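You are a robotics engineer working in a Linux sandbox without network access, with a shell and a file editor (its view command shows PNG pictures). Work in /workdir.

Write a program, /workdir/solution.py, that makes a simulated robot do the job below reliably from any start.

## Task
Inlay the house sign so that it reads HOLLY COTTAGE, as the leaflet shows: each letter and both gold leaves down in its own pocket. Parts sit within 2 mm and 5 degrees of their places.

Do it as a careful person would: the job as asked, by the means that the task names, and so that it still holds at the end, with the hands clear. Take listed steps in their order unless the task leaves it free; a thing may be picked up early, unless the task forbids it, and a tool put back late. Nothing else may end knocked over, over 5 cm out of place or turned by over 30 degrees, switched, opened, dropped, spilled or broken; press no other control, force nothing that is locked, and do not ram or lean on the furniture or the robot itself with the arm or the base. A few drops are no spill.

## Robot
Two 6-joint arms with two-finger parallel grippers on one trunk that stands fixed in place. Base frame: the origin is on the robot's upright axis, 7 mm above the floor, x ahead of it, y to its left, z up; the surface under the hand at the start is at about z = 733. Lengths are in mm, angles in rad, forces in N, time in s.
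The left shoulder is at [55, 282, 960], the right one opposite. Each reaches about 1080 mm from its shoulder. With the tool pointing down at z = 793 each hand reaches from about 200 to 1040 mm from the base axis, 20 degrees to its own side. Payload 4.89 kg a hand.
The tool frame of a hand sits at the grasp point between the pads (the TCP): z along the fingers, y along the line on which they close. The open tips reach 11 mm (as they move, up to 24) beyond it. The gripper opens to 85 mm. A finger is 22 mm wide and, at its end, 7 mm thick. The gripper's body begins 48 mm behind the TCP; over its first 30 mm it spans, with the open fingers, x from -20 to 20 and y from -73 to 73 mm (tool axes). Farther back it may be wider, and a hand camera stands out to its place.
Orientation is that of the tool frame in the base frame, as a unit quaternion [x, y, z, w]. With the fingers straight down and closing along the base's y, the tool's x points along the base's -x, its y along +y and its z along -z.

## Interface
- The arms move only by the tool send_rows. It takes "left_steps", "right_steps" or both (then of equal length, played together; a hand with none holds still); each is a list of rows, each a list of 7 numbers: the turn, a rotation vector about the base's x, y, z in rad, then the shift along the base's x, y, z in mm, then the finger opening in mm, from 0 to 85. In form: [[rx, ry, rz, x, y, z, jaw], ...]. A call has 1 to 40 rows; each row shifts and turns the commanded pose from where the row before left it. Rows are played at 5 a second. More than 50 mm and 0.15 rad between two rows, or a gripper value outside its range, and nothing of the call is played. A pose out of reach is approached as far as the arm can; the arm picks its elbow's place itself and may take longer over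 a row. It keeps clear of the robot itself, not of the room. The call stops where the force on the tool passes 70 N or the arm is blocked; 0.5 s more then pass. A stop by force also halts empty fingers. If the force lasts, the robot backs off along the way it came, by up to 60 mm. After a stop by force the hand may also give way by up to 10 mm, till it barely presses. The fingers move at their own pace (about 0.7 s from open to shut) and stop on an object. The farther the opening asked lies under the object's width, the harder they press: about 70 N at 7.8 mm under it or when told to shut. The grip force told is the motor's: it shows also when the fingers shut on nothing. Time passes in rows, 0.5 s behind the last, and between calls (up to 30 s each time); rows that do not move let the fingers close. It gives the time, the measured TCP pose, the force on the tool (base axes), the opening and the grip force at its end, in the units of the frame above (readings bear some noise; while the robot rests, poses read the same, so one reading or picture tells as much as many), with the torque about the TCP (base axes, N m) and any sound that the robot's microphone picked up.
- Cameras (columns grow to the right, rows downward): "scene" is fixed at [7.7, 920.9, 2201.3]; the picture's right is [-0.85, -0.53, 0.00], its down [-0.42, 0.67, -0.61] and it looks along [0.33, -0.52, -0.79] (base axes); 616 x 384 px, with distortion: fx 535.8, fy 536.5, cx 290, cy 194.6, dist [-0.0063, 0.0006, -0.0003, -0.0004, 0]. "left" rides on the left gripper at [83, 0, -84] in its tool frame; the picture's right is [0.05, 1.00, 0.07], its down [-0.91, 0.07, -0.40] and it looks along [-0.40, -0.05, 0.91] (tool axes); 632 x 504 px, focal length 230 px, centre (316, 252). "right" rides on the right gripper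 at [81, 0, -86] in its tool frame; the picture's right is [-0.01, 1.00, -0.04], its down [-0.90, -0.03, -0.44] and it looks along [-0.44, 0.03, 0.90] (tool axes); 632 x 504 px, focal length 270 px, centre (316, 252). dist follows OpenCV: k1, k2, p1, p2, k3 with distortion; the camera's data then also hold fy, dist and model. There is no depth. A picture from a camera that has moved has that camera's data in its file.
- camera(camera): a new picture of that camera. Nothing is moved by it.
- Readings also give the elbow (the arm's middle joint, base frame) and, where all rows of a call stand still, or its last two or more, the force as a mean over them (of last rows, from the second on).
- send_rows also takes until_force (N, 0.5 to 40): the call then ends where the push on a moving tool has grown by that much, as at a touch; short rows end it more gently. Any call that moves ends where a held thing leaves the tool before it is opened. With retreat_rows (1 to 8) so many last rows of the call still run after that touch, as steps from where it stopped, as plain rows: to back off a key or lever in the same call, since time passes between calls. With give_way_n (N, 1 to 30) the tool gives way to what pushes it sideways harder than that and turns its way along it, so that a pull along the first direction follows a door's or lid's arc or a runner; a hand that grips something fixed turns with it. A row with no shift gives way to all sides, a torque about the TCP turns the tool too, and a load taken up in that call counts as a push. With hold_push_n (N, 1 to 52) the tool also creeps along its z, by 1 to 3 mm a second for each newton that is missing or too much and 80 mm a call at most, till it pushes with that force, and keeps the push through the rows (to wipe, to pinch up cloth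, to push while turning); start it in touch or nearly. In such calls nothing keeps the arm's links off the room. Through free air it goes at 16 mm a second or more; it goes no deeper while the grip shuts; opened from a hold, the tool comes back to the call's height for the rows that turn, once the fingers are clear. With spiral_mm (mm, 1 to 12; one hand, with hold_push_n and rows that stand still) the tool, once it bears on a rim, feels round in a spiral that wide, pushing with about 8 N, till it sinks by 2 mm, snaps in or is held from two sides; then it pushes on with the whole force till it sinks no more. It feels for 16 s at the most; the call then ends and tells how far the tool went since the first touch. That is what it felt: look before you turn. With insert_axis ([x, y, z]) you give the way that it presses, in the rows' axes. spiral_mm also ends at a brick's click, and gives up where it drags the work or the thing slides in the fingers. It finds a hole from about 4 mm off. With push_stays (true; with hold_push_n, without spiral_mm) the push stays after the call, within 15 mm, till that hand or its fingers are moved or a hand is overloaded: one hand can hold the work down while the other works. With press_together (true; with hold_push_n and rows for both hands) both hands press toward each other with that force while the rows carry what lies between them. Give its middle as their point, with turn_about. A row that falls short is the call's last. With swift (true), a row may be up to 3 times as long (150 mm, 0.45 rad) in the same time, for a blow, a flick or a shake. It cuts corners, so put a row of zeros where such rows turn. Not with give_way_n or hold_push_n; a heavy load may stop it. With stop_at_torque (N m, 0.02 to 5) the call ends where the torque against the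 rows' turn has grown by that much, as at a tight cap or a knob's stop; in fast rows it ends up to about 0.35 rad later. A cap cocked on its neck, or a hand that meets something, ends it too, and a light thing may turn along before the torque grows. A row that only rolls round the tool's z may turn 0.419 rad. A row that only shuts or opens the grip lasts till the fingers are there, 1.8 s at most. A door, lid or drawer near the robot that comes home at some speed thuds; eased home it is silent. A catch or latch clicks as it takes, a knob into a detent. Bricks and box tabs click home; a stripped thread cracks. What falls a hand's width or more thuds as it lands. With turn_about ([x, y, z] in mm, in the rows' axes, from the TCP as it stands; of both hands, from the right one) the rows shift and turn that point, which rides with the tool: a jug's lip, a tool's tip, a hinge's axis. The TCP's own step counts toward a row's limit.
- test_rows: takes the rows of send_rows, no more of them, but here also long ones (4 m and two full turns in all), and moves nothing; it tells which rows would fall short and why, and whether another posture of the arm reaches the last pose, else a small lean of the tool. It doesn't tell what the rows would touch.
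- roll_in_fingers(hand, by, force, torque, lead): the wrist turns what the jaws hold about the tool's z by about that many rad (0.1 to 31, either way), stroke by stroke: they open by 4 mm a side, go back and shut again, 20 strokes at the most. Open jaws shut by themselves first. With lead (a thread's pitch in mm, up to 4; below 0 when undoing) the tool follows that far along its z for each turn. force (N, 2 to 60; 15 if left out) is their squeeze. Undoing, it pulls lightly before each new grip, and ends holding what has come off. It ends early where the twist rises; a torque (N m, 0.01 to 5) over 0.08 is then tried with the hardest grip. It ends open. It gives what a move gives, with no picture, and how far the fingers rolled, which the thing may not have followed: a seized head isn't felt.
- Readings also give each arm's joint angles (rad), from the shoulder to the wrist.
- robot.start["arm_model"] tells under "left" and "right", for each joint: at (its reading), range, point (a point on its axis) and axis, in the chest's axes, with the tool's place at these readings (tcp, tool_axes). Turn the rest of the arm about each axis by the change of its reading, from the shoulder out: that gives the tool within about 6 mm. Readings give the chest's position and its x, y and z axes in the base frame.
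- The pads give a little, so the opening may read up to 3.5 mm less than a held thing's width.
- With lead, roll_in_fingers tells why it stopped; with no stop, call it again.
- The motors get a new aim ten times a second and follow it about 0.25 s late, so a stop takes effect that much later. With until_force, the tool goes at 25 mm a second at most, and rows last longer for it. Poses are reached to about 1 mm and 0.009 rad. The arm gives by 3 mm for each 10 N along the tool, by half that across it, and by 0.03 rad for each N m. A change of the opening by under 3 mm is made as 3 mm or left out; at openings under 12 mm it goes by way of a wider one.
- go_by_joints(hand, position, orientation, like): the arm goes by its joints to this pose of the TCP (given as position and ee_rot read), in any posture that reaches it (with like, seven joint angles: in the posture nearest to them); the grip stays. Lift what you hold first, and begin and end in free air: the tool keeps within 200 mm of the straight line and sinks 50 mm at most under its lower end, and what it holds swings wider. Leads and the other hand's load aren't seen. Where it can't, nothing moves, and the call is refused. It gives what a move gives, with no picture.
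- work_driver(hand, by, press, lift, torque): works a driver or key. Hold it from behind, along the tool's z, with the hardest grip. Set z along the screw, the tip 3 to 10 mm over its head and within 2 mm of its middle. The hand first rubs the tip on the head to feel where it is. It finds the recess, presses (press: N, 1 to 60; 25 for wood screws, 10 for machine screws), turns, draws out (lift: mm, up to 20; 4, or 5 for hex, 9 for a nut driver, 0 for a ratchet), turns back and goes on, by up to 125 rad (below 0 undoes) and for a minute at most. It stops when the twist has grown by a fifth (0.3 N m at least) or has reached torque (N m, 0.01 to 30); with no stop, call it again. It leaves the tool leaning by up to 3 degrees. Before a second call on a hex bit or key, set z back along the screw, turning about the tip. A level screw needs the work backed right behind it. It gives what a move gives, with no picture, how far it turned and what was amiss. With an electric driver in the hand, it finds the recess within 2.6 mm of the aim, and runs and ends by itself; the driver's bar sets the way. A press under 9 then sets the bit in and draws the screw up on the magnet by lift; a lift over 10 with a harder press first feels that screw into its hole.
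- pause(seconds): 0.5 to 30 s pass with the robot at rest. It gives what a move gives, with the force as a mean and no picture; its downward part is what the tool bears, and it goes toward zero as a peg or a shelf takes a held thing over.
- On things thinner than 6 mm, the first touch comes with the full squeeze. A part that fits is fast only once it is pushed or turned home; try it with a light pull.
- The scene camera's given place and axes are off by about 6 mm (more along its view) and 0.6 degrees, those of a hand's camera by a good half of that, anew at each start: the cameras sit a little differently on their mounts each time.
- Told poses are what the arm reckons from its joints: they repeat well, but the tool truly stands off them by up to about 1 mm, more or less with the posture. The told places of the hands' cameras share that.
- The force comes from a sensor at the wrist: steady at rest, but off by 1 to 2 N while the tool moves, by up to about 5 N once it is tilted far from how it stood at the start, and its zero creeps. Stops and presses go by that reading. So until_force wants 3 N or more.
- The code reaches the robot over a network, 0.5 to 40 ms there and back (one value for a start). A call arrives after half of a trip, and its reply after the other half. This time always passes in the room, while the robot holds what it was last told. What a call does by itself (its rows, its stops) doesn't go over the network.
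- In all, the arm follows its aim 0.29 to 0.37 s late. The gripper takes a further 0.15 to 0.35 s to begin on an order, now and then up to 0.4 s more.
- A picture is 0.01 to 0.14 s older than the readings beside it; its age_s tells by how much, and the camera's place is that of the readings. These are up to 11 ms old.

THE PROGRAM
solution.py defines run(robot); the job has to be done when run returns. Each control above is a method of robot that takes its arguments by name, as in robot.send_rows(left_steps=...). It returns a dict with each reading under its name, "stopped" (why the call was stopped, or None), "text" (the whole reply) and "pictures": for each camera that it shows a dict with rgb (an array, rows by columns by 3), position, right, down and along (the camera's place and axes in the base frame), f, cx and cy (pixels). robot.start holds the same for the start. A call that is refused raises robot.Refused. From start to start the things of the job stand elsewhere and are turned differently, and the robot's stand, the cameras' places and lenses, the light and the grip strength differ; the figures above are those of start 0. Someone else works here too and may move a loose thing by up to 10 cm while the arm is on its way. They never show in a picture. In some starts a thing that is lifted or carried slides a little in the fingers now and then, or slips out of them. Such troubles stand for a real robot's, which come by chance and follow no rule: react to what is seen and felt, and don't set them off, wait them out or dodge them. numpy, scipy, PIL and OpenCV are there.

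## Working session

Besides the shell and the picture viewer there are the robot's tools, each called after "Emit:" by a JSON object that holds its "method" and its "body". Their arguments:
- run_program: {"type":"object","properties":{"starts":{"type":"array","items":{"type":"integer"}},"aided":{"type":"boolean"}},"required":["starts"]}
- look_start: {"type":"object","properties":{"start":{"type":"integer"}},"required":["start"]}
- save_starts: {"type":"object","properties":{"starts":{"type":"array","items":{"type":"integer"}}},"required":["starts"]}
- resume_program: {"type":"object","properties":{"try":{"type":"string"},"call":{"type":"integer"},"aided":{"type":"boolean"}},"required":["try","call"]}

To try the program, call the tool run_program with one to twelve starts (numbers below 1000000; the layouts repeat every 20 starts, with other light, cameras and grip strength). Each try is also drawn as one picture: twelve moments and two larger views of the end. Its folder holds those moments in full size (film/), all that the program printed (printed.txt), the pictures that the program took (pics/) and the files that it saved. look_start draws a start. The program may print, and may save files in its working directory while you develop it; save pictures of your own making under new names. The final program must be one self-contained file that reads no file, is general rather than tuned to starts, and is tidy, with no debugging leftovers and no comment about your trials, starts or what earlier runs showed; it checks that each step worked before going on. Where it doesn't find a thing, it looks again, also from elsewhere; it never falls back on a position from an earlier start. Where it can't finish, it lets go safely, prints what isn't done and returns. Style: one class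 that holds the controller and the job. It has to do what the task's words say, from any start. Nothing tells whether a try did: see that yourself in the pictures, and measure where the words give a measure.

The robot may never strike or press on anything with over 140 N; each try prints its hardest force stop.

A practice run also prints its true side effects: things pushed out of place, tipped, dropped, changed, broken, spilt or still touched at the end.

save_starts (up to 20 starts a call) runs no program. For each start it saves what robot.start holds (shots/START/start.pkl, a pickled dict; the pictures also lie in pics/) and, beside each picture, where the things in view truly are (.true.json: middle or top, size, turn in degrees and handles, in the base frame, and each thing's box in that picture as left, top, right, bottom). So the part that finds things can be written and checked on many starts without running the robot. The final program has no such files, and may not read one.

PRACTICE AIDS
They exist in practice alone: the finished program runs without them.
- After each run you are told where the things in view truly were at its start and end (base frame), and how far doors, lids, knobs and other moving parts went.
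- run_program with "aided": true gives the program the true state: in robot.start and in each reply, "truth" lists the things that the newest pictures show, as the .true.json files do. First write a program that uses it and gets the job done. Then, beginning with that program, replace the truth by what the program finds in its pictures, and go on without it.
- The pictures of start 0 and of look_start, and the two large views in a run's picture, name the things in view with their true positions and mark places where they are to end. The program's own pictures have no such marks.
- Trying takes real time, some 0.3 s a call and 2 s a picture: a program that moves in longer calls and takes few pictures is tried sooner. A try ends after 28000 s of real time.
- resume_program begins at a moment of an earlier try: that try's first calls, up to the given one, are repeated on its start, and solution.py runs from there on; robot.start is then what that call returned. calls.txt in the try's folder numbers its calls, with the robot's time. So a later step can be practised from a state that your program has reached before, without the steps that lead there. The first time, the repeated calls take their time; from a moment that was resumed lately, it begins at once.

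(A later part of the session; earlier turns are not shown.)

```bash
cd /workdir && cat dev/p0_head.py dev/p2_ctrl.py
```

```text
"""Inlays the house sign HOLLY COTTAGE in the leaflet's order: top row, bottom row, leaves.

The hand cameras are calibrated on the plaque.  Each part is found by its outline and gripped by
its upper half.  Over the plaque, the held part and its pocket are measured in one picture; the
part is then felt into the pocket, and a last picture checks how it sits.  A part that has been
moved or has slipped out is searched for, and laid face up on the table first if it has tumbled.

Lengths are in mm, angles in rad, poses are 4 x 4 matrices; the frame of a part or of the plaque
lies in the middle of its top face.
"""
from copy import copy
from itertools import combinations, product
from types import SimpleNamespace

import cv2
import numpy as np
from numpy.lib.stride_tricks import sliding_window_view
from numpy.linalg import inv, norm
from scipy.ndimage import gaussian_filter1d, maximum_filter
from scipy.optimize import least_squares
from scipy.spatial.transform import Rotation

# The design of the sign for a plaque 360 mm long; the actual size is measured.
LEAF = "leaf"
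OUTLINES = {
    "H": "-17.98,21.48 -17.98,-21.48 -6.38,-21.48 -6.38,-5.27 6.38,-5.27 6.38,-21.48 "
         "17.98,-21.48 17.98,21.48 6.38,21.48 6.38,5.92 -6.38,5.92 -6.38,21.48",
    "O": "-3.45,22.12 -7.88,21.06 -12.21,18.74 -14.46,16.53 -16.38,13.93 -17.63,11.44 "
         "-19.11,6.49 -19.58,-0.76 -19.17,-6.13 -17.32,-12.39 -14.57,-16.51 -11.34,-19.35 "
         "-7.57,-21.12 -3.81,-22.02 1.55,-22.25 5.61,-21.67 9.54,-20.24 12.52,-18.36 "
         "14.99,-15.94 17.07,-12.54 18.36,-9.32 19.41,-3.6 19.54,0.4 19.08,6.15 18.15,9.88 "
         "16.81,13.16 14.81,16.14 12.46,18.47 8.85,20.61 5.03,21.85 1.11,22.24 | -0.9,11.92 "
         "2.34,11.45 4.49,10.26 6.42,8 7.61,3.75 7.58,-3.02 6.81,-7.3 4.91,-10.07 2,-11.67 "
         "-1.9,-11.66 -4.71,-10.2 -6.71,-7.32 -7.54,-3.76 -7.48,4.21 -6.51,7.89 -4.33,10.62",
    "L": "-15.05,21.48 -15.05,-21.48 15.05,-21.48 15.05,-10.41 -3.47,-10.41 -3.47,21.48",
    "Y": "-19.96,21.48 -5.65,-5 -5.65,-21.48 5.93,-21.48 5.93,-4.84 20.03,21.48 7.42,21.48 "
         "0.34,6.98 -6.71,21.48",
    "C": "-3.09,22.07 -6.38,21.25 -9.37,20.05 -13.44,16.68 -15.9,12.65 -17.24,8.74 -18.03,3.59 "
         "-18.01,-4.54 -16.93,-9.44 -15.55,-13.33 -13.64,-16.21 -11.3,-18.66 -7.94,-20.7 "
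         "-4.61,-21.71 -0.92,-22.28 4.33,-22.01 7.55,-21.23 10.05,-20.13 12.49,-18.54 "
         "14.57,-16.36 16.31,-13.4 17.77,-8.18 18.01,-4.09 7.42,-4.15 6.9,-7.23 5.47,-9.93 "
         "2.38,-11.79 -1.49,-11.71 -4.2,-9.73 -5.94,-5.24 -6.29,0.75 -6.06,4.56 -5.31,7.68 "
         "-3.69,10.44 -1.2,11.55 1.81,11.72 4.18,10.64 5.91,8.6 7.16,3.74 17.92,3.94 17.64,8.08 "
         "16.78,11.86 15.44,14.77 14.13,16.56 10.71,19.81 6.98,21.43 4.59,22.02 0.91,22.28",
    "T": "-17.57,21.48 -17.57,10.35 -5.82,10.35 -5.82,-21.48 5.82,-21.48 5.82,10.35 17.57,10.35 "
         "17.57,21.48",
    "A": "-6.78,21.48 -19.91,-21.48 -8.03,-21.48 -6.55,-15.52 6.05,-15.52 7.69,-21.48 "
         "19.91,-21.48 6.75,21.48 | -0.18,9.99 3.53,-5.67 -3.92,-5.67",
    "G": "-12.06,18.41 -14.87,15.5 -16.91,12.07 -18.38,7.32 -19,2.95 -19.16,-1.34 -18.35,-8.53 "
         "-16.85,-12.99 -15.08,-16.17 -12.61,-18.73 -10.47,-20.17 -7.86,-21.34 -3.8,-22.18 "
         "0.73,-22.24 3.89,-21.72 7.33,-20.58 11.84,-17.63 12.96,-21.53 18.87,-21.39 18.92,2.25 "
         "-0.3,2.4 -0.17,-6.33 8.44,-6.5 6.37,-9.78 3.68,-11.67 -0.32,-11.84 -3.21,-10.95 "
         "-5.9,-8.38 -7.18,-4.32 -7.26,3.42 -6.53,7.05 -4.95,9.61 -2.37,11.33 1.3,11.95 "
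         "4.45,11.16 6.51,9.5 8.4,5.87 19.1,5.96 18.4,10.48 17.1,13.76 15.32,16.32 13.19,18.38 "
         "10.63,19.94 7.39,21.29 2.77,22.23 -3.82,21.96 -8.54,20.48",
    "E": "-15.82,21.48 -15.82,-21.48 15.82,-21.48 15.82,-11.22 -4.14,-11.22 -4.14,-4.71 "
         "12.57,-4.71 12.57,5.22 -4.14,5.22 -4.14,11.18 15.37,11.18 15.37,21.48",
    LEAF: "23.2,0.5 19.24,2.41 15.23,6.26 12.71,11.27 8.07,10.73 3.91,11.6 0.5,13.65 -0.75,13.65 "
          "-4.36,11.57 -8.42,10.72 -13.1,11.28 -14.92,6.54 -18.17,2.75 -21.9,0.45 -21.9,-0.45 "
          "-18.17,-2.75 -14.92,-6.54 -13.1,-11.28 -8.42,-10.72 -4.36,-11.57 -0.75,-13.65 "
          "0.5,-13.65 3.91,-11.6 8.07,-10.73 12.71,-11.27 15.23,-6.26 19.24,-2.41 23.2,-0.5",
}
# The pockets in the order in which they are filled: part, x, y and turn in degrees.
LAYOUT = (
    ("H", -79.76, 28.89, 0), ("O", -36.02, 28.88, 0), ("L", 4.91, 28.9, 0),
    ("L", 41.34, 28.9, 0), ("Y", 77.69, 28.91, 0),
    ("C", -125.81, -46.19, 0), ("O", -82.02, -46.2, 0), ("T", -38.65, -46.14, 0),
    ("T", 2.9, -46.14, 0), ("A", 41.76, -46.14, 0), ("G", 86.94, -46.14, 0),
    ("E", 127.99, -46.15, 0),
    (LEAF, -132.22, 28.97, 140), (LEAF, 132.06, 29.0, 40),
)
PART_THICKNESS = 16.07
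PLAQUE_THICKNESS = 23.6
POCKET_DEPTH = 5.3
POCKET_PLAY = 0.38
GOLD_LINE_WIDTH = 2.9
PLAQUE_MARGIN = 8.2
BETWEEN_ROWS = -8.6
LEDGE_HEIGHT = 11.5
LEAFLET_WIDTH, LEAFLET_HEIGHT, LEAFLET_LEAN = 410.0, 300.0, 0.55

# Ways to hold a part: turn of the closing line from the part's y in degrees, shift across that
# line, and how much less secure the hold is than the best one.
GRASPS = {
    "H": [(0, 0, 0), (90, 0, 0), (90, 9, 1), (90, -9, 1)],
    "O": [(0, 0, 0), (90, 0, 0), (0, 5, 1), (0, -5, 1), (90, 5, 1), (90, -5, 1),
          (20, 0, 4), (-20, 0, 4), (45, 0, 4), (-45, 0, 4), (70, 0, 4), (-70, 0, 4)],
    "L": [(0, -6, 0), (0, -11, 1), (0, 0, 1), (90, -13, 2), (90, -19, 3), (90, 8, 3)],
    "Y": [(0, 0, 0), (90, -18, 4), (90, 15, 6)],
    "C": [(0, 0, 0), (0, 5, 1), (0, -5, 1), (90, 0, 1), (45, 0, 4), (-45, 0, 4)],
    "T": [(0, 0, 0), (0, 6, 1), (0, -6, 1), (90, 13, 2), (90, 19, 3), (90, -8, 3)],
    "A": [(0, 0, 0), (90, -16, 8)],
    "G": [(0, 0, 0), (0, 5, 1), (0, -5, 1), (90, 0, 1), (90, -5, 2), (45, 0, 5), (-45, 0, 4)],
    "E": [(0, 0, 0), (0, 7, 1), (0, -7, 1), (90, 13, 2), (90, -13, 2)],
    LEAF: [(11, 0, 0), (-11, 0, 0), (48, 0, 4), (-48, 0, 4), (90, 0, 6)],
}
# The tool may lean about the closing line, in degrees, to reach a far part.
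LEANS = (0, 8, -8, 16, -16, 26, -26, 35, -35)
NEARLY_SYMMETRIC = ("H", LEAF)
ONE_SIDED = ("L", "G")
# Bounds of the faces' hues, counted from the hue of the bare wood in the pockets.
CREAM = ((-0.42, 0.1), (-0.09, 0.7))
GOLD = ((-0.2, -3.0), (0.25, -0.27))

TEMPLATE_STEP, TEMPLATE_HALF = 1.5, 20
CHART_LOW, CHART_HIGH, CHART_STEP = np.array([250, -801]), np.array([1249, 801]), 3.0
ROUGH_TABLE_HEIGHT = 738.0
# Where to look for parts: ahead of the plaque's middle and to either side of it.
SURVEY_PLACES = ((-160, 330), (70, 310))
SEARCH_PLACES = ((-50, 420), (-60, 230), (130, 400), (-240, 380), (-240, 140), (0, 70),
                 (130, 220), (-350, 300), (-130, 580), (70, 580))

# How far a fit may stray from its guess: along x, y, z and about x, y, z.
LYING = (20, 20, 4, 0.08, 0.08, 0.5)
COCKED = (20, 20, 6, 0.3, 0.3, 0.5)
LEVEL = (20, 20, 4, 0.001, 0.001, 0.5)
IN_PLANE = (5, 5, 0.02, 0.001, 0.001, 0.2)
PLAQUE_NEARBY = (5, 5, 0.3, 0.0005, 0.0005, 0.03)
PLAQUE_ANYWHERE = (30, 30, 30, 0.03, 0.03, 0.1)

DOWN = np.diag([-1.0, 1.0, -1.0, 1.0])
HALF_TURN = np.diag([-1.0, -1.0, 1.0, 1.0])
OPEN = 85.0
VIEWING_JAW = 72.0
SQUEEZE = 10.0
FINGER_WIDTH, FINGER_THICKNESS = 22.0, 7.5
# Points on a finger: how far behind its tip and how far outside its pad.
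FINGER_PROFILE = ((0, 4), *product(range(0, 25, 4), (0, FINGER_THICKNESS)), (24, 16), (30, 12),
                  (30, 28), (40, 32), (62, 42), (85, 52))
TIPS_OVER_PLAQUE = 2.2
WRIST_RANGE = 2.93
TRAVEL_HEIGHT = 60.0
HOVER_HEIGHT = 28.0
TIPPING_TILT = 0.66
ARM_GIVE = 0.45
# Where a part is tried, counted from its pocket: across and along the closing line, and the turn.
TRIAL_OFFSETS = ((0, 0, 0), (0.7, 0, 0), (-0.7, 0, 0), (0, 0.6, 0), (0, -0.6, 0), (0, 0, 0.02),
                 (0, 0, -0.02), (0.7, 0.6, 0), (-0.7, 0.6, 0), (-0.7, -0.6, 0), (0.7, -0.6, 0),
                 (1.4, 0, 0), (-1.4, 0, 0))
# Balls (x, y, z, radius) round the gripper's body, its camera and the wrist, and round the open
# fingers and a held part as well.
BODY_BALLS = np.array([(0, 0, -120, 48), (83, 0, -95, 38), (0, 0, -240, 65)])
HAND_BALLS = np.vstack([BODY_BALLS, [(0, 55, -45, 24), (0, -55, -45, 24), (0, 45, 5, 14),
                                     (0, -45, 5, 14), (0, 0, 20, 28)]])


class SignInlayer:
    """Drives both arms and does the job."""

    def __init__(self, robot):
        self.robot = robot
        self.state = robot.start
        self.hands = [self.describe_hand("left", 1), self.describe_hand("right", -1)]
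        self.plaque = self.plaque_pose = self.middle = self.leaflet = self.templates = None
        self.parts = []
        self.setbacks = []
        self.phantoms = []
        self.ledges = np.zeros((0, 3))
        self.ground = grid(CHART_LOW, CHART_HIGH, CHART_STEP)
        self.bare = np.zeros(self.ground.shape[:2], bool)

    def describe_hand(self, name, side):
        base = np.add(self.state["chest position"], self.state["arm_model"][name]["point"][0])
        hand = SimpleNamespace(name=name, side=side, base=base, jaw=OPEN, parked=False,
                               correction=np.eye(4), level=None, wood=None, table=None,
                               readings=1, views=[])
        hand.aim = self.tool(hand)
        hand.mount = inv(hand.aim) @ told_pose(self.state["pictures"][name])
        return hand

    # ------------------------------------------------------------------------------ the arms

    def tool(self, hand):
        turn = Rotation.from_quat(self.state[hand.name + "_ee_rot"]).as_rotvec()
        return pose(self.state[hand.name + "_position"], turn)

    def width(self, hand):
        return self.state[hand.name + "_width"]

    def holds(self, hand):
        return self.width(hand) > hand.jaw + SQUEEZE / 2

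    @staticmethod
    def reach_left(hand, tool):
        """By how much the arm could stretch beyond this pose of the tool."""
        x, y, z = apply(tool, (0, 0, -242)) - hand.base
        out = np.sqrt(max(0, x * x + y * y - 133.5 ** 2))
        return 812 - np.hypot(out - 100 * abs(tool[2, 2]), z)

    @staticmethod
    def heading(hand, place):
        """Direction of the arm's plane; with the tool at this yaw the wrist is in mid-range."""
        x, y = place[:2] - hand.base[:2]
        return np.arctan2(y, x) + hand.side * np.arcsin(min(1, 133.5 / np.hypot(x, y)))

    def wrist(self, hand, tool):
        return wrap(yaw_of(tool @ DOWN) - self.heading(hand, tool[:3, 3]))

    def send(self, hand, rows, **options):
        """Plays rows and keeps track of the commanded pose; tells whether the tool arrived."""
        rows = [[float(value) for value in row] for row in rows]
        self.state = self.robot.send_rows(**{hand.name + "_steps": rows}, **options)
        hand.jaw, hand.parked = rows[-1][6], False
        for row in rows:
            place = hand.aim[:3, 3]
            hand.aim = pose(place + row[3:6], row[:3]) @ pose(-place) @ hand.aim
        lag = offset(hand.aim, self.tool(hand))
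        arrived = not self.state["stopped"] and norm(lag[:3]) < 9 and norm(lag[3:]) < 0.04
        if not arrived and not options or 'limit' in (self.state["stopped"] or ''): dbg('  BLOCKED', hand.name, lag, (self.state["stopped"] or self.state['text'])[:160].replace('\n', ' '), self.tool(hand)[:3, 3])  #DBG
        if "hold_push_n" in options:
            push = self.state[hand.name + "_ft_force"][2] * (not self.state["stopped"])
            hand.aim[:3, 3] = raised(self.tool(hand), -ARM_GIVE * push)[:3, 3]
            hand.readings = 0
        elif "until_force" in options and not arrived:
            way = np.array(rows[0][3:6]) / norm(rows[0][3:6])
            hand.aim[:3, 3] += way * (way @ (self.tool(hand) - hand.aim)[:3, 3])
            hand.readings = min(hand.readings, 3)
        elif not arrived:
            hand.aim, hand.readings = self.tool(hand), 0
        return arrived

    def settle(self, hand):
        """At rest in free air: averages the readings into what is known of the commanded pose."""
        lag = offset(hand.aim, self.tool(hand))
        if norm(lag[:3]) > 2.5: dbg('  resync', lag[:3], hand.readings)  #DBG
        hand.readings = hand.readings + 1 if norm(lag[:3]) < 2.5 else 1
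        hand.aim = hand.aim @ pose(lag[:3] / hand.readings, lag[3:] / hand.readings)

    def poses_between(self, hand, start, end, pace):
        """Steps of a straight move that turns the wrist the way its range allows."""
        ends = []
        for tool in (start, end):
            yaw = self.heading(hand, tool[:3, 3]) + self.wrist(hand, tool)
            upright = flat((0, 0, 0), yaw) @ DOWN
            ends.append(np.r_[tool[:3, 3], yaw, apply(upright, offset(upright, tool)[3:])])
        change = ends[1] - ends[0]
        count = max(norm(change[:3]) / pace, (abs(change[3]) + norm(change[4:])) / 0.14, 1)
        return [pose(step[:3], step[4:]) @ flat((0, 0, 0), step[3]) @ DOWN
                for step in np.linspace(*ends, int(np.ceil(count)) + 1)[1:]]

    def path(self, hand, targets, pace=45):
        return [tool for start, end in zip([hand.aim, *targets], targets)
                for tool in self.poses_between(hand, start, end, pace)]

    def move(self, hand, *targets, jaw=None, pace=45, rest=0, **options):
        """Moves the tool through these poses; tells whether it arrived."""
        jaw = hand.jaw if jaw is None else jaw
        path = self.path(hand, targets, pace)
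        rows = [[*Rotation.from_matrix(after[:3, :3] @ before[:3, :3].T).as_rotvec(),
                 *(after - before)[:3, 3], jaw] for before, after in zip([hand.aim] + path, path)]
        rows += [[0] * 6 + [jaw]] * rest
        return all(self.send(hand, rows[first:first + 40], **options)
                   for first in range(0, len(rows), 40))

    def travel(self, hand, target, jaw=None):
        """Moves the tool over everything on the table, and round the leaflet, to a pose."""
        height = self.plaque_pose[2, 3] + TRAVEL_HEIGHT + 45 * bool(self.awkward())
        up, over = (at_height(tool, max(height, tool[2, 3])) for tool in (hand.aim, target))
        routes = [[up, over]]
        for back in (60, 120, 180, 240):
            limit = max(380, max(up[0, 3], over[0, 3]) - back)
            routes.append([up, *(pose((min(0, limit - tool[0, 3]), 0, 0)) @ tool
                                 for tool in (up, over)), over])
        gaps = [min(map(self.leaflet_gap, self.path(hand, route, 20))) for route in routes]
        route = next(route for route, gap in zip(routes, gaps) if gap >= min(20, max(gaps) - 2))
        if len(route) > 2: dbg('  detour', np.round(gaps))  #DBG
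        arrived = self.move(hand, *route, target, jaw=jaw, rest=2)
        if not arrived and not self.state["stopped"] and tilt_of(hand.aim) > 0.1:
            # A leaning wrist that is caught near the robot itself comes free when it is upright.
            dbg('  UNSTICK')  #DBG
            upright = at_height(levelled(hand.aim @ DOWN) @ DOWN, max(height, hand.aim[2, 3]))
            arrived = self.move(hand, upright, *route[1:], target, jaw=jaw, rest=2)
< truncated lines 273-329 >
...     for aside in (50, 300):
            for hand in self.hands:
                self.use(hand)
                place = (600, aside * hand.side, ROUGH_TABLE_HEIGHT + 330)
                self.move(hand, flat(place, 0) @ DOWN, rest=2)
                yield self.look(hand)

    def locate_plaque(self):
        z = ROUGH_TABLE_HEIGHT + PLAQUE_THICKNESS
        for view in self.overviews():
            quality, frame, scale = find_plaque(view, z, np.arange(0.85, 1.11, 0.05))
            dbg('plaque', quality, frame[:3, 3], scale)  #DBG
            if quality > 0.65:
                eye = view.pose[2, 3]
                self.plaque = plaque_shape(scale * (eye - z) / (eye - frame[2, 3]))
                self.middle = unproject(view, project(view, frame[:3, 3]), z)
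                self.plaque_pose = flat(self.middle, yaw_of(frame))
                return
        raise RuntimeError("the plaque was not found")

    def sight_plaque(self, hand, height, turn):
        """Looks at the plaque: the camera's told pose and the plaque's pose in it, or None."""
        view = self.look_at(hand, self.plaque_pose[:3, 3], height, turn)
        frame, quality = fit_plaque(view, self.plaque, self.plaque_pose, PLAQUE_ANYWHERE,
                                    (14, 9, 6, 4, 2.5, 1.5))
        if quality < 0.6:
            frame = find_plaque(view, self.plaque_pose[2, 3], [self.plaque.scale])[1]
        frame, quality = fit_plaque(view, self.plaque, frame, PLAQUE_ANYWHERE, (2.5, 1.5, 1.5))
        if quality < 0.6:
            return None
        self.plaque_pose = levelled(frame)
        self.chart(hand, view)
        floors = np.vstack([apply(raised(frame, -2) @ pocket.pose, pocket.shape.face)
                            for pocket in self.plaque.pockets])
        hand.wood = hue_at(view, floors[in_sight(view, floors)])
        hand.views.append(view)
        return view.told, inv(view.pose) @ frame

    def touch_plaque(self, hand):
        """Feels the height of the plaque's top between the two rows of pockets."""
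        tools = [self.plaque_pose @ pose((x, BETWEEN_ROWS * self.plaque.scale, tip_length(0))) @ way
                 for x in (0, -60, 60, -120, 120) for way in (DOWN, DOWN @ HALF_TURN)]
        tool = min(tools, key=lambda tool: round(self.strain(hand, tool), 0))
        self.travel(hand, raised(tool, 22), jaw=0)
        self.move(hand, raised(tool, -22), pace=2, until_force=4)
        level = self.tool(hand)[2, 3] - tip_length(0) if self.state["stopped"] else None
        self.move(hand, raised(hand.aim, TRAVEL_HEIGHT))
        return level

    def calibrate(self, hand):
        """Finds how the hand's camera sits, and the plaque's size, from pictures and a touch."""
        for _ in range(4):
            sightings = [self.sight_plaque(hand, height, turn)
                         for height, turn in ((310, 0), (190, 1.8), (170, 0), (190, -1.8))]
            if sightings.count(None) > 1:
                continue
            _, self.plaque_pose, _, misfit = adjust_camera(sightings, self.plaque_pose)
            dbg('calib0', misfit, self.plaque_pose[:3, 3])  #DBG
            level = self.touch_plaque(hand) if misfit < 4 else None
            if level is None:
                continue
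            sightings.append(self.sight_plaque(hand, 270, -0.9))
            correction, frame, growth, misfit = adjust_camera(sightings, self.plaque_pose, level)
            dbg('calib', hand.name, offset(np.eye(4), correction), frame[:3, 3], str(round(self.plaque.scale * growth, 4)), misfit)  #DBG
            if misfit < 4:
                hand.correction, hand.level = correction, level
                self.plaque, self.plaque_pose = plaque_shape(self.plaque.scale * growth), frame
                return
        raise RuntimeError(f"the {hand.name} camera could not be calibrated on the plaque")

    def track_plaque(self, view, held=()):
        """Follows small shifts of the plaque; tells whether the picture shows it there."""
        frame, quality = fit_plaque(view, self.plaque, self.plaque_pose, PLAQUE_NEARBY,
                                    covered=[*self.inlaid(), *self.parts, *held])
        dbg('  plaque', fmt(offset(self.plaque_pose, frame)), quality)  #DBG
        if quality > 0.6:
            self.plaque_pose = at_height(levelled(frame), self.plaque_pose[2, 3])
        return quality > 0.6

    def review_plaque(self, hand):
        """Finds the plaque again from above, wherever it has been moved, and gives the picture."""
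        self.use(hand)
        middle = self.plaque_pose[:3, 3]
        for height, turn in ((230, 0), (300, 1.2), (340, -1.2)):
            yaw = self.heading(hand, middle) + turn
            self.travel(hand, self.viewpoint(hand, middle, height, yaw))
            view = self.look(hand)
            if self.track_plaque(view):
                return view
            quality, frame, _ = find_plaque(view, middle[2], [self.plaque.scale])
            if quality > 0.25:
                self.plaque_pose = at_height(levelled(frame), middle[2])
                if self.track_plaque(view):
                    return view
        raise RuntimeError("the plaque was not found again")

    def seat(self, pocket):
        """Pose of a part that is down in this pocket."""
        height = (PART_THICKNESS - POCKET_DEPTH) * self.plaque.scale
        return raised(self.plaque_pose @ pocket.pose, height)

    def part_in(self, pocket):
        return SimpleNamespace(kind=pocket.kind, shape=pocket.shape, pose=self.seat(pocket),
                               quality=0.0, examiner=None, awkward=False)

    def inlaid(self):
        return [self.part_in(pocket) for pocket in self.plaque.pockets if pocket.filled]

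    def plaque_rim(self):
        return apply(self.plaque_pose, in_space(self.plaque.rings[0]))[:, :2]

    def plaque_gap(self, place):
        """Distance from the plaque's rim, below zero over the plaque."""
        return -cv2.pointPolygonTest(self.plaque_rim().astype(np.float32), tuple(place[:2]), True)

    # ------------------------------------------------------------------------------ the table

    def table_height(self):
        return self.plaque_pose[2, 3] - self.plaque.thickness

    def chart(self, hand, view):
        """Notes where a picture shows bare table."""
        colour = table_colour(view, self.plaque_rim(), self.table_height())
        hand.table = hand.table if colour is None else colour
        if hand.table is not None:
            ground = in_space(self.ground, self.table_height())
            near = in_sight(view, ground) & (norm(ground - view.pose[:3, 3], axis=-1) < 480)
            self.bare[near] = bare_table(view, ground, hand.table)[near]

    def chart_ledges(self, view, centre, radius):
        """Notes where a picture shows the trays' edges round a point."""
        ground = in_space(grid(centre[:2] - radius, centre[:2] + radius, 1.0),
                          self.table_height() + LEDGE_HEIGHT)
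        known = [SimpleNamespace(shape=self.plaque, pose=self.plaque_pose), *self.parts]
        near = (abs(self.ledges - centre)[:, :2] < radius).all(1) & in_sight(view, self.ledges)
        self.ledges = np.vstack([self.ledges[~near], find_ledges(view, ground, known)])

    def locate_leaflet(self):
        """Finds the leaflet in the calibration pictures, so that the hands can keep off it."""
        views = []
        for hand in self.hands:
            for view in hand.views + [make_view(self.robot.start["pictures"][hand.name])]:
                view.pose = view.told @ hand.correction
                views.append(view)
        for hand, turn in product(self.hands[::-1], (2.6, -2.6)):
            self.leaflet = find_leaflet(views, self.table_height())
            dbg('leaflet', self.leaflet and (self.leaflet.pose[:2, 3], self.leaflet.half))  #DBG
            if self.leaflet and self.leaflet.half > 150:
                return
            place = self.plaque_pose[:3, 3] + (100, 80 * hand.side, 0)
            views.append(self.look_at(hand, place, 370, turn))

    def leaflet_gap(self, tool):
        """How far a hand at this pose keeps from the leaflet."""
        if self.leaflet is None:
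            return np.inf
        border = max(30, LEAFLET_WIDTH - 2 * self.leaflet.half)
        gaps = leaflet_gaps(self.leaflet, apply(tool, HAND_BALLS[:, :3]), border)
        return min(gaps - HAND_BALLS[:, 3])

    def doubt(self, part):
        part.examiner = None
        self.phantoms.append(copy(part))

    def doubts(self, part):
        """How often such a part was thought to lie here and a closer look didn't bear it out."""
        return sum(other.kind == part.kind and distance(part.pose, other.pose) < 15
                   for other in self.phantoms)

    def is_loose_part(self, hand, fit):
        """Tells a loose part from a pocket, an inlaid part, print and chance edges."""
        view = fit.views[0]
        sight = np.linspace(view.pose[:3, 3], fit.pose[:3, 3], 30)
        if self.leaflet and leaflet_gaps(self.leaflet, sight, 10).min() < 0:
            return False
        height = fit.pose[2, 3] - self.plaque_pose[2, 3]
        gap = self.plaque_gap(along_sight(view, fit.pose, -height)[:3, 3])
        if (height < 6 and gap < -5) or (height > 7 and gap > 35 and fit.match < 0.7):
            return False
        evident, gloss = fit.quality > 0.9 and fit.match > 0.55, 0.5
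        for pocket in self.plaque.pockets:
            seat = self.seat(pocket)
            above = fit.pose[2, 3] - seat[2, 3]
            if distance(along_sight(view, fit.pose, -above), seat) < 15:
                if pocket.filled and (above < 10 or fit.quality < 0.9):
                    return False
                evident, gloss = evident and above > 2, 0.0
        hue = hue_at(view, apply(fit.pose, fit.shape.face)) - hand.wood
        needed = 0.985 + 0.03 * self.doubts(fit) + 0.09 * fit.shape.mirrored
        return (evident or suits(fit.kind, hue, gloss)) and fit.quality + 0.2 * fit.match > needed

    def scan(self, hand, view, centres, radius):
        """Adds the parts that a picture shows round points, and about as high, to those known."""
        self.chart(hand, view)
        found = distinct([fit for centre in centres
                          for fit in find_parts(view, self.templates, centre, radius + 15)
                          if self.is_loose_part(hand, fit)])
        found = [fit for fit in found if norm(fit.pose[:2, 3] - centres[0][:2]) < radius
                 and not any(part.kind != fit.kind and part.quality > fit.quality + 0.05
                             and overlap(part, fit) for part in self.parts)]
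        dbg('  scan', view.n, ' '.join(f"{f.kind}({f.pose[0, 3]:.0f},{f.pose[1, 3]:.0f},{f.pose[2, 3] - self.table_height():.0f}|{f.quality:.2f},{f.match:.2f}" + (f",t{np.degrees(tilt_of(f.pose)):.0f})" if tilt_of(f.pose) > .15 else ')') for f in found))  #DBG
        for fit in found:
            if fit.shape.mirrored:
                dbg('  MIRRORED', fit.kind)  #DBG
                fit.pose, fit.awkward = fit.pose @ back_of(fit.shape), True
                fit.shape = part_shape(fit.kind, self.plaque.scale)
        self.parts = found + [part for part in self.parts
                              if not any(overlap(part, fit) for fit in found)]
        self.chart_ledges(view, centres[0], radius)
        return found

    def levels(self, place):
        """Where the top of a part would be if it lay at this place on the table or the plaque."""
        return [in_space(place[:2], z + PART_THICKNESS * self.plaque.scale + 3)
                for z in (self.table_height(), self.plaque_pose[2, 3])]

    def survey(self, hand, place):
        """Looks for parts on the table round a place."""
        low = self.levels(place)[0]
        self.scan(hand, self.look_at(hand, low, 240), [low], 290)

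    def search(self, hand, place, turn=0.0):
        """Looks for parts round a place, on the table as well as on the plaque."""
        low, high = self.levels(place)
        self.scan(hand, self.look_at(hand, high, 180, turn), [low, high], 200)

    def heights(self, centre, without=None):
        """The relief of the table, the trays, the plaque and the known parts round a point."""
        bodies = [apply(part.pose, part.shape.body)
                  for part in self.parts + self.inlaid() if part is not without]
        return relief(centre, self.table_height(), self.plaque_rim(), self.plaque_pose[2, 3],
                      np.vstack([self.ledges, *bodies]))

    def hunt(self, hand, place, lost, radius=130):
        """Looks round a place from all sides for a part that may rest in any attitude."""
        centre = in_space(place[:2], self.table_height() + 32)
        views = [self.look_at(hand, centre, 115 + radius)]
        for turn in (-2.4, -0.8, 0.8, 2.4):
            back = 100 * flat((0, 0, 0), self.heading(hand, centre) + turn)[:3, 0]
            views.append(self.look_at(hand, centre - back, 175, turn))
        part = find_tumbled(views, lost, centre, radius, hand.wood, self.heights(centre))
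        note_hunt(self, views, lost, centre, radius, part)  #DBG
        if part is None or part.quality < 0.25:
            return
        if part.quality > 0.48 and norm(middle_of(part)[:2] - centre[:2]) < 45:
            part.examiner = hand
            self.parts.append(part)
            self.chart_ledges(views[0], centre, 120)
        elif radius > 45:
            self.hunt(hand, middle_of(part), lost, 45)

    def loose(self, kind):
        return [part for part in self.parts if part.kind == kind]

    def awkward(self):
        return [part for part in self.parts if part.awkward]

    def lacks(self, kind):
        return len(self.loose(kind)) < self.missing().count(kind)

    def recover(self, hand, lost):
        """Looks for a part round the place where it was last known."""
        self.doubt(lost)
        place = middle_of(lost)
        self.search(hand, place)
        if self.lacks(lost.kind):
            self.search(hand, place, 2.0)
        if self.lacks(lost.kind):
            self.hunt(hand, place, lost)

    def find(self, kind):
        """Looks from ever more places till a part of this kind is known."""
        places = [self.middle + (ahead, aside * side, 0)
                  for ahead, aside in SEARCH_PLACES for side in (1, -1)]
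        traces = [part for part in self.phantoms if part.kind == kind][-2:]
        looks = [(self.search, place, 0.0) for place in places]
        looks += [(self.hunt, middle_of(lost) + shift, lost) for lost in traces
                  for shift in ((0, 110, 0), (0, -110, 0), (-110, 0, 0), (110, 0, 0))]
        looks += [(self.search, place, 2.0) for place in places]
        for look, place, how in looks:
            if self.loose(kind):
                break
            place[0] = max(place[0], 380)
            look(self.nearer_hand(place), place, how)
        return bool(self.loose(kind))
```

```bash
cd /workdir && sed -n 1,520p dev/p3_job.py
```

```text
    # ------------------------------------------------------------------------------ planning

    def strain(self, hand, tool):
        """How awkward a pose is for an arm; infinite if it can't work there."""
        reach = min(self.reach_left(hand, raised(tool, lift)) for lift in (0, TRAVEL_HEIGHT))
        tilt, gap = tilt_of(tool), self.leaflet_gap(tool)
        outward, aside, _ = tool[:3, 2] @ flat((0, 0, 0), self.heading(hand, tool[:3, 3]))[:3, :3]
        wrist = abs(self.wrist(hand, tool)) + 0.3 * tilt ** 2 + 0.4 * abs(aside)
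        body = apply(tool, BODY_BALLS[:, :3])
        lowest, from_trunk = min(body[:, 2] - BODY_BALLS[:, 3]), body[-1, 0]
        if (reach < 8 or wrist > WRIST_RANGE or gap < -15 or lowest < self.plaque_pose[2, 3]
                or from_trunk < 270 + 60 * tilt):
            return np.inf
        failures = sum((3 + (other is hand)) * (failed[:3, 1] @ tool[:3, 1]) ** 8
                       for other, failed in self.setbacks if distance(failed, tool) < 25)
        excess = ((40 - reach) / 15, wrist - 2.5, wrist / 20, (15 - gap) / 4, 5 * (-outward - 0.3),
                  (370 - from_trunk) / 4, 15 * (abs(tool[2, 1]) - 0.2), 15 * (tilt - 0.46))
        return failures + sum(max(0, amount) for amount in excess)

    def options(self, part, place, rooms):
        """The ways for a hand to grip or let go of a part, given grasps and the fingers' room."""
        options = []
        for (grasp, room), hand in product(rooms, self.hands):
            tool = place @ grasp.tool
            cost = self.strain(hand, tool) + max(0, 6 - room) if room > 2 else np.inf
            cost += (grasp.cost - (part.examiner is hand)) / 2 + 0.2 * hand.parked
            options.append(SimpleNamespace(hand=hand, part=part, grasp=grasp, tool=tool,
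                                           jaw=grasp.width + room, cost=cost))
        return options

    def inlaying_options(self, part, place, others):
        """The ways to hold a part at a place, with regard to what lies round it."""
        rims = [apply(other.pose, other.shape.rim) for other in others + self.inlaid()]
        rims.append(apply(self.plaque_pose, along_outline(self.plaque.rings, 2, 0)[0]))
        if place[2, 3] - part.shape.thickness < self.table_height() + 3:
            rims.append(self.ledges)
        rims = np.vstack(rims)
        obstacles = rims[norm(rims - place[:3, 3], axis=1) < 60]
        return self.options(part, place, [(grasp, min(8, finger_room(place, grasp, obstacles)))
                                          for grasp in inlaying_grasps(part.shape)])

    def free_spots(self):
        """Bare places on the table where a part can be laid down, the handiest first."""
        room = CHART_STEP * cv2.distanceTransform(self.bare.astype(np.uint8), cv2.DIST_L2, 5)
        patches = cv2.connectedComponents((room > 15).astype(np.uint8))[1]
        around = filled([(widened(self.plaque_rim(), 60) - CHART_LOW) / CHART_STEP], room.shape)
        roomy = (room > 48) & np.isin(patches, patches[around > 0])
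        spots = [spot for spot in self.ground[::8, ::8][roomy[::8, ::8]]
                 if 390 < spot[0] < 800 and self.plaque_gap(spot) > 55
                 and all(norm(spot - part.pose[:2, 3]) > 80 for part in self.parts)]
        return sorted(spots, key=lambda spot: norm(spot - (500, 0)))[:20]

    def lay_down_plan(self, take, then=None):
        """Where to lay a part down so that the option given as then can be used on it next."""
        places = [flat((*spot, self.table_height()), yaw) @ take.grasp.rest
                  for spot in self.free_spots() for yaw in np.radians(np.arange(0, 360, 45))]
        costs = [sum(self.strain(way.hand, place @ way.grasp.tool) for way in (take, then) if way)
                 + index / 200 for index, place in enumerate(places)]
        for index in np.argsort(costs)[:np.isfinite(costs).sum()]:
            tool = slid_out(raised(places[index], 4) @ take.grasp.tool)
            if free_play(tool, take.grasp.width, self.heights(tool[:3, 3], take.part)) >= 3:
                give = SimpleNamespace(place=places[index], jaw=take.grasp.width + 5)
                cost = take.cost + (then.cost if then else 20) + costs[index] + 5
                return [SimpleNamespace(take=take, give=give, action=self.lay_down, cost=cost)]
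        return []

    def righting_plans(self, part):
        """Carries that take a tumbled or hemmed-in part to a free place."""
        heights = self.heights(part.pose[:3, 3], part)
        rooms = [(grasp, free_play(part.pose @ grasp.tool, grasp.width, heights))
                 for grasp in righting_grasps(part.shape) + pinch_grasps(part)]
        takes = sorted(self.options(part, part.pose, rooms), key=lambda take: take.cost)
        return [plan for take in takes[:6] for plan in self.lay_down_plan(take)]

    def inlaying_plans(self, part, pocket):
        """Carries that bring a part on: into the pocket, down for a new grip, or to make room."""
        places = part.pose, self.seat(pocket)
        others = [other for other in self.parts if other is not part]
        takes, gives = (self.inlaying_options(part, place, others) for place in places)
        plans = [SimpleNamespace(take=take, give=give, pocket=pocket, action=self.insert,
                                 cost=take.cost + give.cost) for take, give in zip(takes, gives)]
        if cheapest(plans).cost > 5:
            plans += self.lay_down_plan(cheapest(takes), cheapest(gives))
        if cheapest(plans).cost > 20:
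            for place, options in zip(places, (takes, gives)):
                alone = cheapest(self.inlaying_options(part, place, []))
                for other in others:
                    if alone.cost < cheapest(options).cost - 3 and distance(other.pose, place) < 70:
                        plans += self.righting_plans(other)
        if cheapest(takes).cost > 20:
            plans += self.righting_plans(part)
        return plans

    def plan(self, pocket):
        """The best next carry, or None.  Awkward parts and those on the plaque come first."""
        plans = [plan for part in self.awkward()
                 for plan in self.righting_plans(part) if plan.cost < np.inf]
        parts = [part for part in self.loose(pocket.kind) if not part.awkward]
        for choice in ([part for part in parts if self.plaque_gap(part.pose[:3, 3]) < 0], parts):
            plans = plans or [plan for part in choice
                              for plan in self.inlaying_plans(part, pocket) if plan.cost < np.inf]
        note_plan(cheapest(plans))  #DBG
        return cheapest(plans)

    # ------------------------------------------------------------------------------ handling

    def forget(self, part):
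        self.parts = [other for other in self.parts if other is not part]

    def examine(self, take):
        """Looks at a part and its neighbours from above."""
        hand, part = take.hand, take.part
        middle, yaw = part.pose[:3, 3], yaw_of(take.tool @ DOWN)
        doubts = self.doubts(part)
        aside = flat((0, 0, 0), 2.4 * doubts)[:3, 0] * 40 * (doubts > 0)
        self.travel(hand, self.viewpoint(hand, middle + aside, 165, yaw), OPEN)
        view = self.look(hand)
        self.forget(part)
        if self.plaque_gap(middle) < 0 and not self.track_plaque(view, [part]):
            self.review_plaque(hand)
        low = self.levels(middle)[0]
        found = self.scan(hand, view, [low] + [middle] * int(middle[2] > low[2] + 5), 135)
        for fit in found:
            if distance(fit.pose, part.pose) < 40 and not fit.awkward:
                fit.examiner = hand
        if all(fit.kind != part.kind for fit in found):
            dbg('  PHANTOM')  #DBG
            self.recover(hand, part)

    def examine_awkward(self, take):
        """Looks at a part from all sides."""
        self.forget(take.part)
        known = len(self.parts)
        self.hunt(take.hand, middle_of(take.part), take.part, 45)
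        if len(self.parts) == known:
            self.recover(take.hand, take.part)

    def measure(self, view, part):
        """Pose of a lying part from a close picture together with the one from above."""
        close = fit_part([view], part.shape, part.pose, LYING, (6, 4, 3, 2))
        ways = [close.pose] + [close.pose @ HALF_TURN] * (part.kind in NEARLY_SYMMETRIC)
        above = reconciled(part.views[0], part.pose[:3, 3], view, close.pose[:3, 3])
        fits = [fit_part([view, above], part.shape, way, COCKED) for way in ways]
        fit = max(fits, key=lambda fit: fit.quality)
        dbg('  measure', view.n, fmt(offset(part.pose, fit.pose)), 'tilt', np.degrees(tilt_of(fit.pose)), 'h', fit.pose[2, 3] - self.table_height() - part.shape.thickness, close.quality, np.array([f.quality for f in fits]))  #DBG
        if tilt_of(fit.pose) < 0.045:
            fit = fit_part(fit.views, part.shape, levelled(fit.pose), LEVEL, (2, 1.5))
        return fit if min(fit.quality, close.quality) > 0.7 else None

    def confirm(self, hand, part):
        """Takes a last look at a part; tells whether it is to be gripped as planned."""
        view = self.look(hand)
        for pocket in self.plaque.pockets:
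            if pocket.kind == part.kind and distance(self.seat(pocket), part.pose) < 5:
                pocket.filled = self.shows_seated([view, part.views[0]], pocket)
                if pocket.filled:
                    self.forget(part)
                    return False
        if part.awkward:
            return True
        fit = self.measure(view, part)
        if fit is None:
            dbg('  MEASURE FAILED')  #DBG
            self.doubt(part)
            part.awkward = self.doubts(part) > 2
            return False
        change, part.pose = offset(part.pose, fit.pose), fit.pose
        if tilt_of(part.pose) > 0.35:
            dbg('  STEEP')  #DBG
            part.examiner, part.awkward = None, True
        return not part.awkward and norm(change[:2]) < 5 and norm(change[3:]) < 0.2

    def pick(self, take):
        """Grips a part; gives its pose in the tool's frame, or None."""
        hand, part, grasp = take.hand, take.part, take.grasp
        hover = backed_off(grasp.tool, HOVER_HEIGHT)
        if not self.travel(hand, part.pose @ hover, take.jaw if part.awkward else VIEWING_JAW):
            self.setbacks.append((hand, part.pose @ grasp.tool))
            return None
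        if not self.confirm(hand, part):
            return None
        part.examiner = None
        self.move(hand, part.pose @ hover, jaw=take.jaw, rest=4)
        self.move(hand, part.pose @ grasp.tool, pace=5, until_force=6)
        short = offset(part.pose @ grasp.tool, self.tool(hand))
        dbg('  short' if not self.state['stopped'] else '  SHORT', short[:3])  #DBG
        if short[2] > -2.2 and norm(short[:3]) < 4:
            self.set_jaw(hand, max(0, grasp.width - SQUEEZE))
            dbg('  grip', grasp.width, self.width(hand), self.state[hand.name + '_grasp_force'], self.state[hand.name + '_ft_force'])  #DBG
            if abs(self.width(hand) - grasp.width) < (4.5 if part.awkward else 2.5):
                self.forget(part)
                miss = offset(part.pose @ grasp.tool, self.tool(hand))
                return pose(-miss[:3] * (1, 0, 1)) @ inv(grasp.tool)
        dbg('  PICK FAILED', fmt(offset(part.pose @ grasp.tool, self.tool(hand))), self.state['stopped'])  #DBG
        self.setbacks.append((hand, part.pose @ grasp.tool))
        self.doubt(part)
        self.let_go(hand, take.jaw)
        self.review_plaque(hand)
        return None

    def let_go(self, hand, jaw):
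        """Takes the push off, opens the fingers a little and withdraws."""
        if hand.aim[2, 3] < self.tool(hand)[2, 3] - 0.7:
            self.move(hand, at_height(hand.aim, self.tool(hand)[2, 3]))
        self.set_jaw(hand, jaw)
        self.move(hand, backed_off(hand.aim, 22))
        self.move(hand, raised(hand.aim, 14 + 30 * abs(hand.aim[2, 1])), jaw=VIEWING_JAW, rest=3)
        self.settle(hand)

    def lose(self, hand, part, grip):
        """Looks for a part that has left the fingers."""
        dbg('  LOST', part.kind, hand.aim[:3, 3], self.width(hand), (self.state['stopped'] or '')[:60])  #DBG
        part.pose = hand.aim @ grip
        self.move(hand, raised(hand.aim, 45))
        self.recover(hand, part)

    def lay_down(self, plan):
        """Carries a part to a free place, lowers it till it touches the table and lets go."""
        hand, part, give = plan.take.hand, plan.take.part, plan.give
        grip = self.pick(plan.take)
        if grip is None:
            return
        lowest = apply(hand.aim @ grip, part.shape.body)[:, 2].min() - self.table_height()
        self.move(hand, raised(hand.aim, max(25, 55 - lowest)), pace=20)
        if self.holds(hand):
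            self.travel(hand, raised(give.place, 55) @ inv(grip))
        if self.holds(hand):
            self.move(hand, raised(give.place, 14) @ inv(grip), pace=20)
        if not self.holds(hand):
            return self.lose(hand, part, grip)
        self.move(hand, raised(hand.aim, -20), pace=4, until_force=5)
        part.pose = self.tool(hand) @ grip
        dbg('  laid', fmt(offset(give.place, part.pose)), (self.state['stopped'] or '')[:40])  #DBG
        part.awkward = part.pose[2, 2] < 0.5
        if not part.awkward:
            part.pose = at_height(levelled(part.pose), self.table_height() + part.shape.thickness)
        self.parts.append(part)
        if abs(hand.aim[2, 1]) > 0.5:
            self.move(hand, raised(hand.aim, 2.5))
            self.set_jaw(hand, give.jaw)
            self.move(hand, slid_out(hand.aim), pace=4)
        self.let_go(hand, give.jaw)

    def lower(self, hand, grip, target):
        """Steers the held part to just over a place on the plaque's top and lets it touch."""
        over = raised(target, 2) @ inv(grip)
        if hand.aim[2, 3] < over[2, 3] + 6:
            self.move(hand, at_height(hand.aim, over[2, 3] + 1.5), over)
        else:
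            self.move(hand, at_height(over, hand.aim[2, 3] - 4))
            if not self.move(hand, over, pace=5, until_force=5):
                return
        for _ in range(4):
            part = self.tool(hand) @ grip
            miss, turn = (target - part)[:2, 3], wrap(yaw_of(target) - yaw_of(part))
            dbg('  over', np.r_[miss, np.degrees(turn), np.degrees(tilt_of(part)), (part - target)[2, 3]])  #DBG
            if norm(miss) < 0.25 and abs(turn) < 0.006:
                break
            self.move(hand, flat(part[:3, 3] + in_space(0.8 * miss), 0.8 * turn)
                      @ pose(-part[:3, 3]) @ hand.aim)
        self.move(hand, raised(hand.aim, -13), pace=1.5, until_force=5)

    def height(self, hand, grip, pocket):
        """How far the held part is above its seat."""
        return (self.tool(hand) @ grip - self.seat(pocket))[2, 3]

    def press(self, hand, **options):
        self.send(hand, [[0] * 6 + [hand.jaw]] * 8, hold_push_n=9, insert_axis=[0, 0, -1],
                  **options)

    def feel_in(self, hand, grip, pocket):
        """Tries the held part at and close around its pocket; tells whether it has sunk in."""
        depth = POCKET_DEPTH * self.plaque.scale
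        axes = flat((0, 0, 0), yaw_of(hand.aim @ DOWN))
        for ahead, aside, turn in TRIAL_OFFSETS:
            target = pose(apply(axes, (ahead, aside, depth))) @ self.seat(pocket)
            self.lower(hand, grip, target @ flat((0, 0, 0), turn))
            dbg('  touch', apply(inv(axes), (self.tool(hand) @ grip - self.seat(pocket))[:3, 3]), ahead, aside, turn)  #DBG
            if 1.8 < self.height(hand, grip, pocket) < depth + 2.5 and self.holds(hand):
                self.press(hand)
                dbg('  push', apply(inv(axes), (self.tool(hand) @ grip - self.seat(pocket))[:3, 3]), self.state[hand.name + '_ft_force'])  #DBG
            if not (depth / 2 < self.height(hand, grip, pocket) < depth + 2.5 and self.holds(hand)):
                break
        else:
            self.lower(hand, grip, raised(self.seat(pocket), depth))
            self.press(hand, spiral_mm=2.5)
            dbg('  SPIRAL', (self.tool(hand) @ grip - self.seat(pocket))[:3, 3], self.state['stopped'])  #DBG
        return self.height(hand, grip, pocket) < depth / 2 and self.holds(hand)

    def insert(self, plan):
        """Carries a part to its pocket, feels it in, lets go and checks how it sits."""
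        take, give, pocket = plan.take, plan.give, plan.pocket
        hand, shape = take.hand, pocket.shape
        depth = POCKET_DEPTH * self.plaque.scale
        grip = self.pick(take)
        if grip is None:
            return
        if test_drop(self, take, grip, pocket): return  #DBG
        for _ in range(4):
            self.travel(hand, raised(self.seat(pocket), 32) @ inv(grip))
            if not self.holds(hand):
                return self.lose(hand, take.part, grip)
            view = self.look(hand)
            held = fit_held_part(view, shape, view.tool @ grip)
            slid = norm(offset(view.tool @ grip, held.pose)[:3]) > 1.6
            dbg('  SLID' if slid else '  held', view.n, fmt(offset(view.tool @ grip, held.pose)), held.quality, self.width(hand))  #DBG
            grip = inv(view.tool) @ held.pose
            if not self.track_plaque(view, [held]):
                dbg('  REVIEW')  #DBG
                self.review_plaque(hand)
            elif slid:
                # One picture leaves the part's distance open; a touch beside the pocket settles it.
                beside = pose(2.2 * view.tool[:3, 1]) @ self.seat(pocket)
                self.lower(hand, grip, raised(beside, depth))
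                rise = depth - self.height(hand, grip, pocket)
                dbg('  probe', rise)  #DBG
                if abs(rise) < 6:
                    grip = inv(view.tool) @ along_sight(view, held.pose, rise)
            elif self.feel_in(hand, grip, pocket):
                break
            else: dbg('  RETRY')  #DBG
        else:
            self.setbacks.append((hand, self.seat(pocket) @ take.grasp.tool))
            self.travel(hand, raised(self.seat(pocket), 32) @ inv(grip))
            self.lower(hand, grip, raised(self.seat(pocket), depth))
        self.let_go(hand, give.jaw)
        view = self.look(hand)
        self.note_seating(pocket, self.track_plaque(view, [self.part_in(pocket)])
                          and self.shows_seated([view], pocket))

    def note_seating(self, pocket, seated):
        """Books a pocket as filled, or else its part as lying loose on it."""
        pocket.filled = seated
        self.parts = [part for part in self.parts
                      if part.kind != pocket.kind or distance(part.pose, self.seat(pocket)) > 5]
        if not seated:
            dbg('  UNSEATED', pocket.kind)  #DBG
            self.parts.append(self.part_in(pocket))

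    def shows_seated(self, views, pocket):
        """Whether pictures show a part level, at full depth and squarely in this pocket."""
        seat = self.seat(pocket)
        fit = free = fit_part(views, pocket.shape, seat, COCKED, (6, 4, 3, 2, 1.5))
        if len(views) == 1:
            fit = fit_part(views, pocket.shape, seat, IN_PLANE, (3, 2, 1.5))
        miss = offset(seat, fit.pose)
        dbg('  seat', fmt(miss), fit.quality, free.quality, len(views))  #DBG
        return (fit.quality > max(0.65, free.quality - 0.08) and norm(miss[:2]) < 1.5
                and abs(miss[2]) < 1.8 and norm(miss[3:]) < 0.07)

    # ------------------------------------------------------------------------------ the job

    def prepare(self):
        """Finds the plaque, the leaflet and the parts."""
        self.locate_plaque()
        for hand in self.hands:
            self.calibrate(hand)
        self.locate_leaflet()
        scale = self.plaque.scale
        self.templates = part_templates([part_shape(kind, scale) for kind in OUTLINES]
                                        + [part_shape(kind, scale, True) for kind in ONE_SIDED])
        for hand, (ahead, aside) in product(self.hands[::-1], SURVEY_PLACES):
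            self.survey(hand, self.middle + (ahead, aside * hand.side, 0))
        dbg('PARTS', ''.join(sorted(p.kind[0] for p in self.parts)))  #DBG

    def inlay(self, pocket):
        if not pocket.filled: dbg('==', pocket.kind)  #DBG
        for _ in range(30):
            if pocket.filled or not self.find(pocket.kind):
                return
            plan = self.plan(pocket)
            if plan is None:
                # The guarded approach will show whether a tray's edge is really in the way.
                self.ledges = self.ledges[:0]
                plan = self.plan(pocket)
            if plan is None:
                return
            take = plan.take
            self.use(take.hand)
            if take.part.examiner is take.hand:
                plan.action(plan)
            elif take.part.awkward:
                self.examine_awkward(take)
            else:
                self.examine(take)

    def inspect(self):
        """Checks every pocket once more, from two places above the plaque."""
        hand = min(self.hands, key=lambda hand: hand.parked)
        self.review_plaque(hand)
        across = yaw_of(self.plaque_pose) + np.pi / 2 - self.heading(hand, self.plaque_pose[:3, 3])
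        views = [self.look_at(hand, apply(self.plaque_pose, (x, BETWEEN_ROWS, 0)), 215,
                              wrap(2 * across) / 2) for x in (-45, 45)]
        for pocket in self.plaque.pockets:
            outline = apply(self.seat(pocket), pocket.shape.points)
            showing = [view for view in views if in_sight(view, outline).mean() > 0.9]
            if showing and self.shows_seated(showing, pocket) != pocket.filled:
                self.note_seating(pocket, not pocket.filled)

    def withdraw(self):
        """Sets down whatever is still held and takes the hands out of the way."""
        for hand in self.hands:
            if self.holds(hand):
                drop = hand.aim[2, 3] - self.table_height()
                self.move(hand, raised(hand.aim, -drop), pace=5, until_force=5)
                self.let_go(hand, min(OPEN, self.width(hand) + 6))
        for hand in self.hands:
            self.park(hand)

    def missing(self):
        if self.plaque is None:
            return [kind for kind, *_ in LAYOUT]
        return [pocket.kind for pocket in self.plaque.pockets if not pocket.filled]

    def work(self):
        try:
            self.prepare()
            for _ in range(3):
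                for pocket in self.plaque.pockets:
                    self.inlay(pocket)
                self.inspect()
                if not self.missing():
                    break
        except (RuntimeError, self.robot.Refused) as trouble:
            print("Stopped:", trouble)
        self.withdraw()
        missing = self.missing()
        print("Not inlaid: " + ", ".join(missing) if missing else "All parts are in their pockets.")


def run(robot):
    SignInlayer(robot).work()
```

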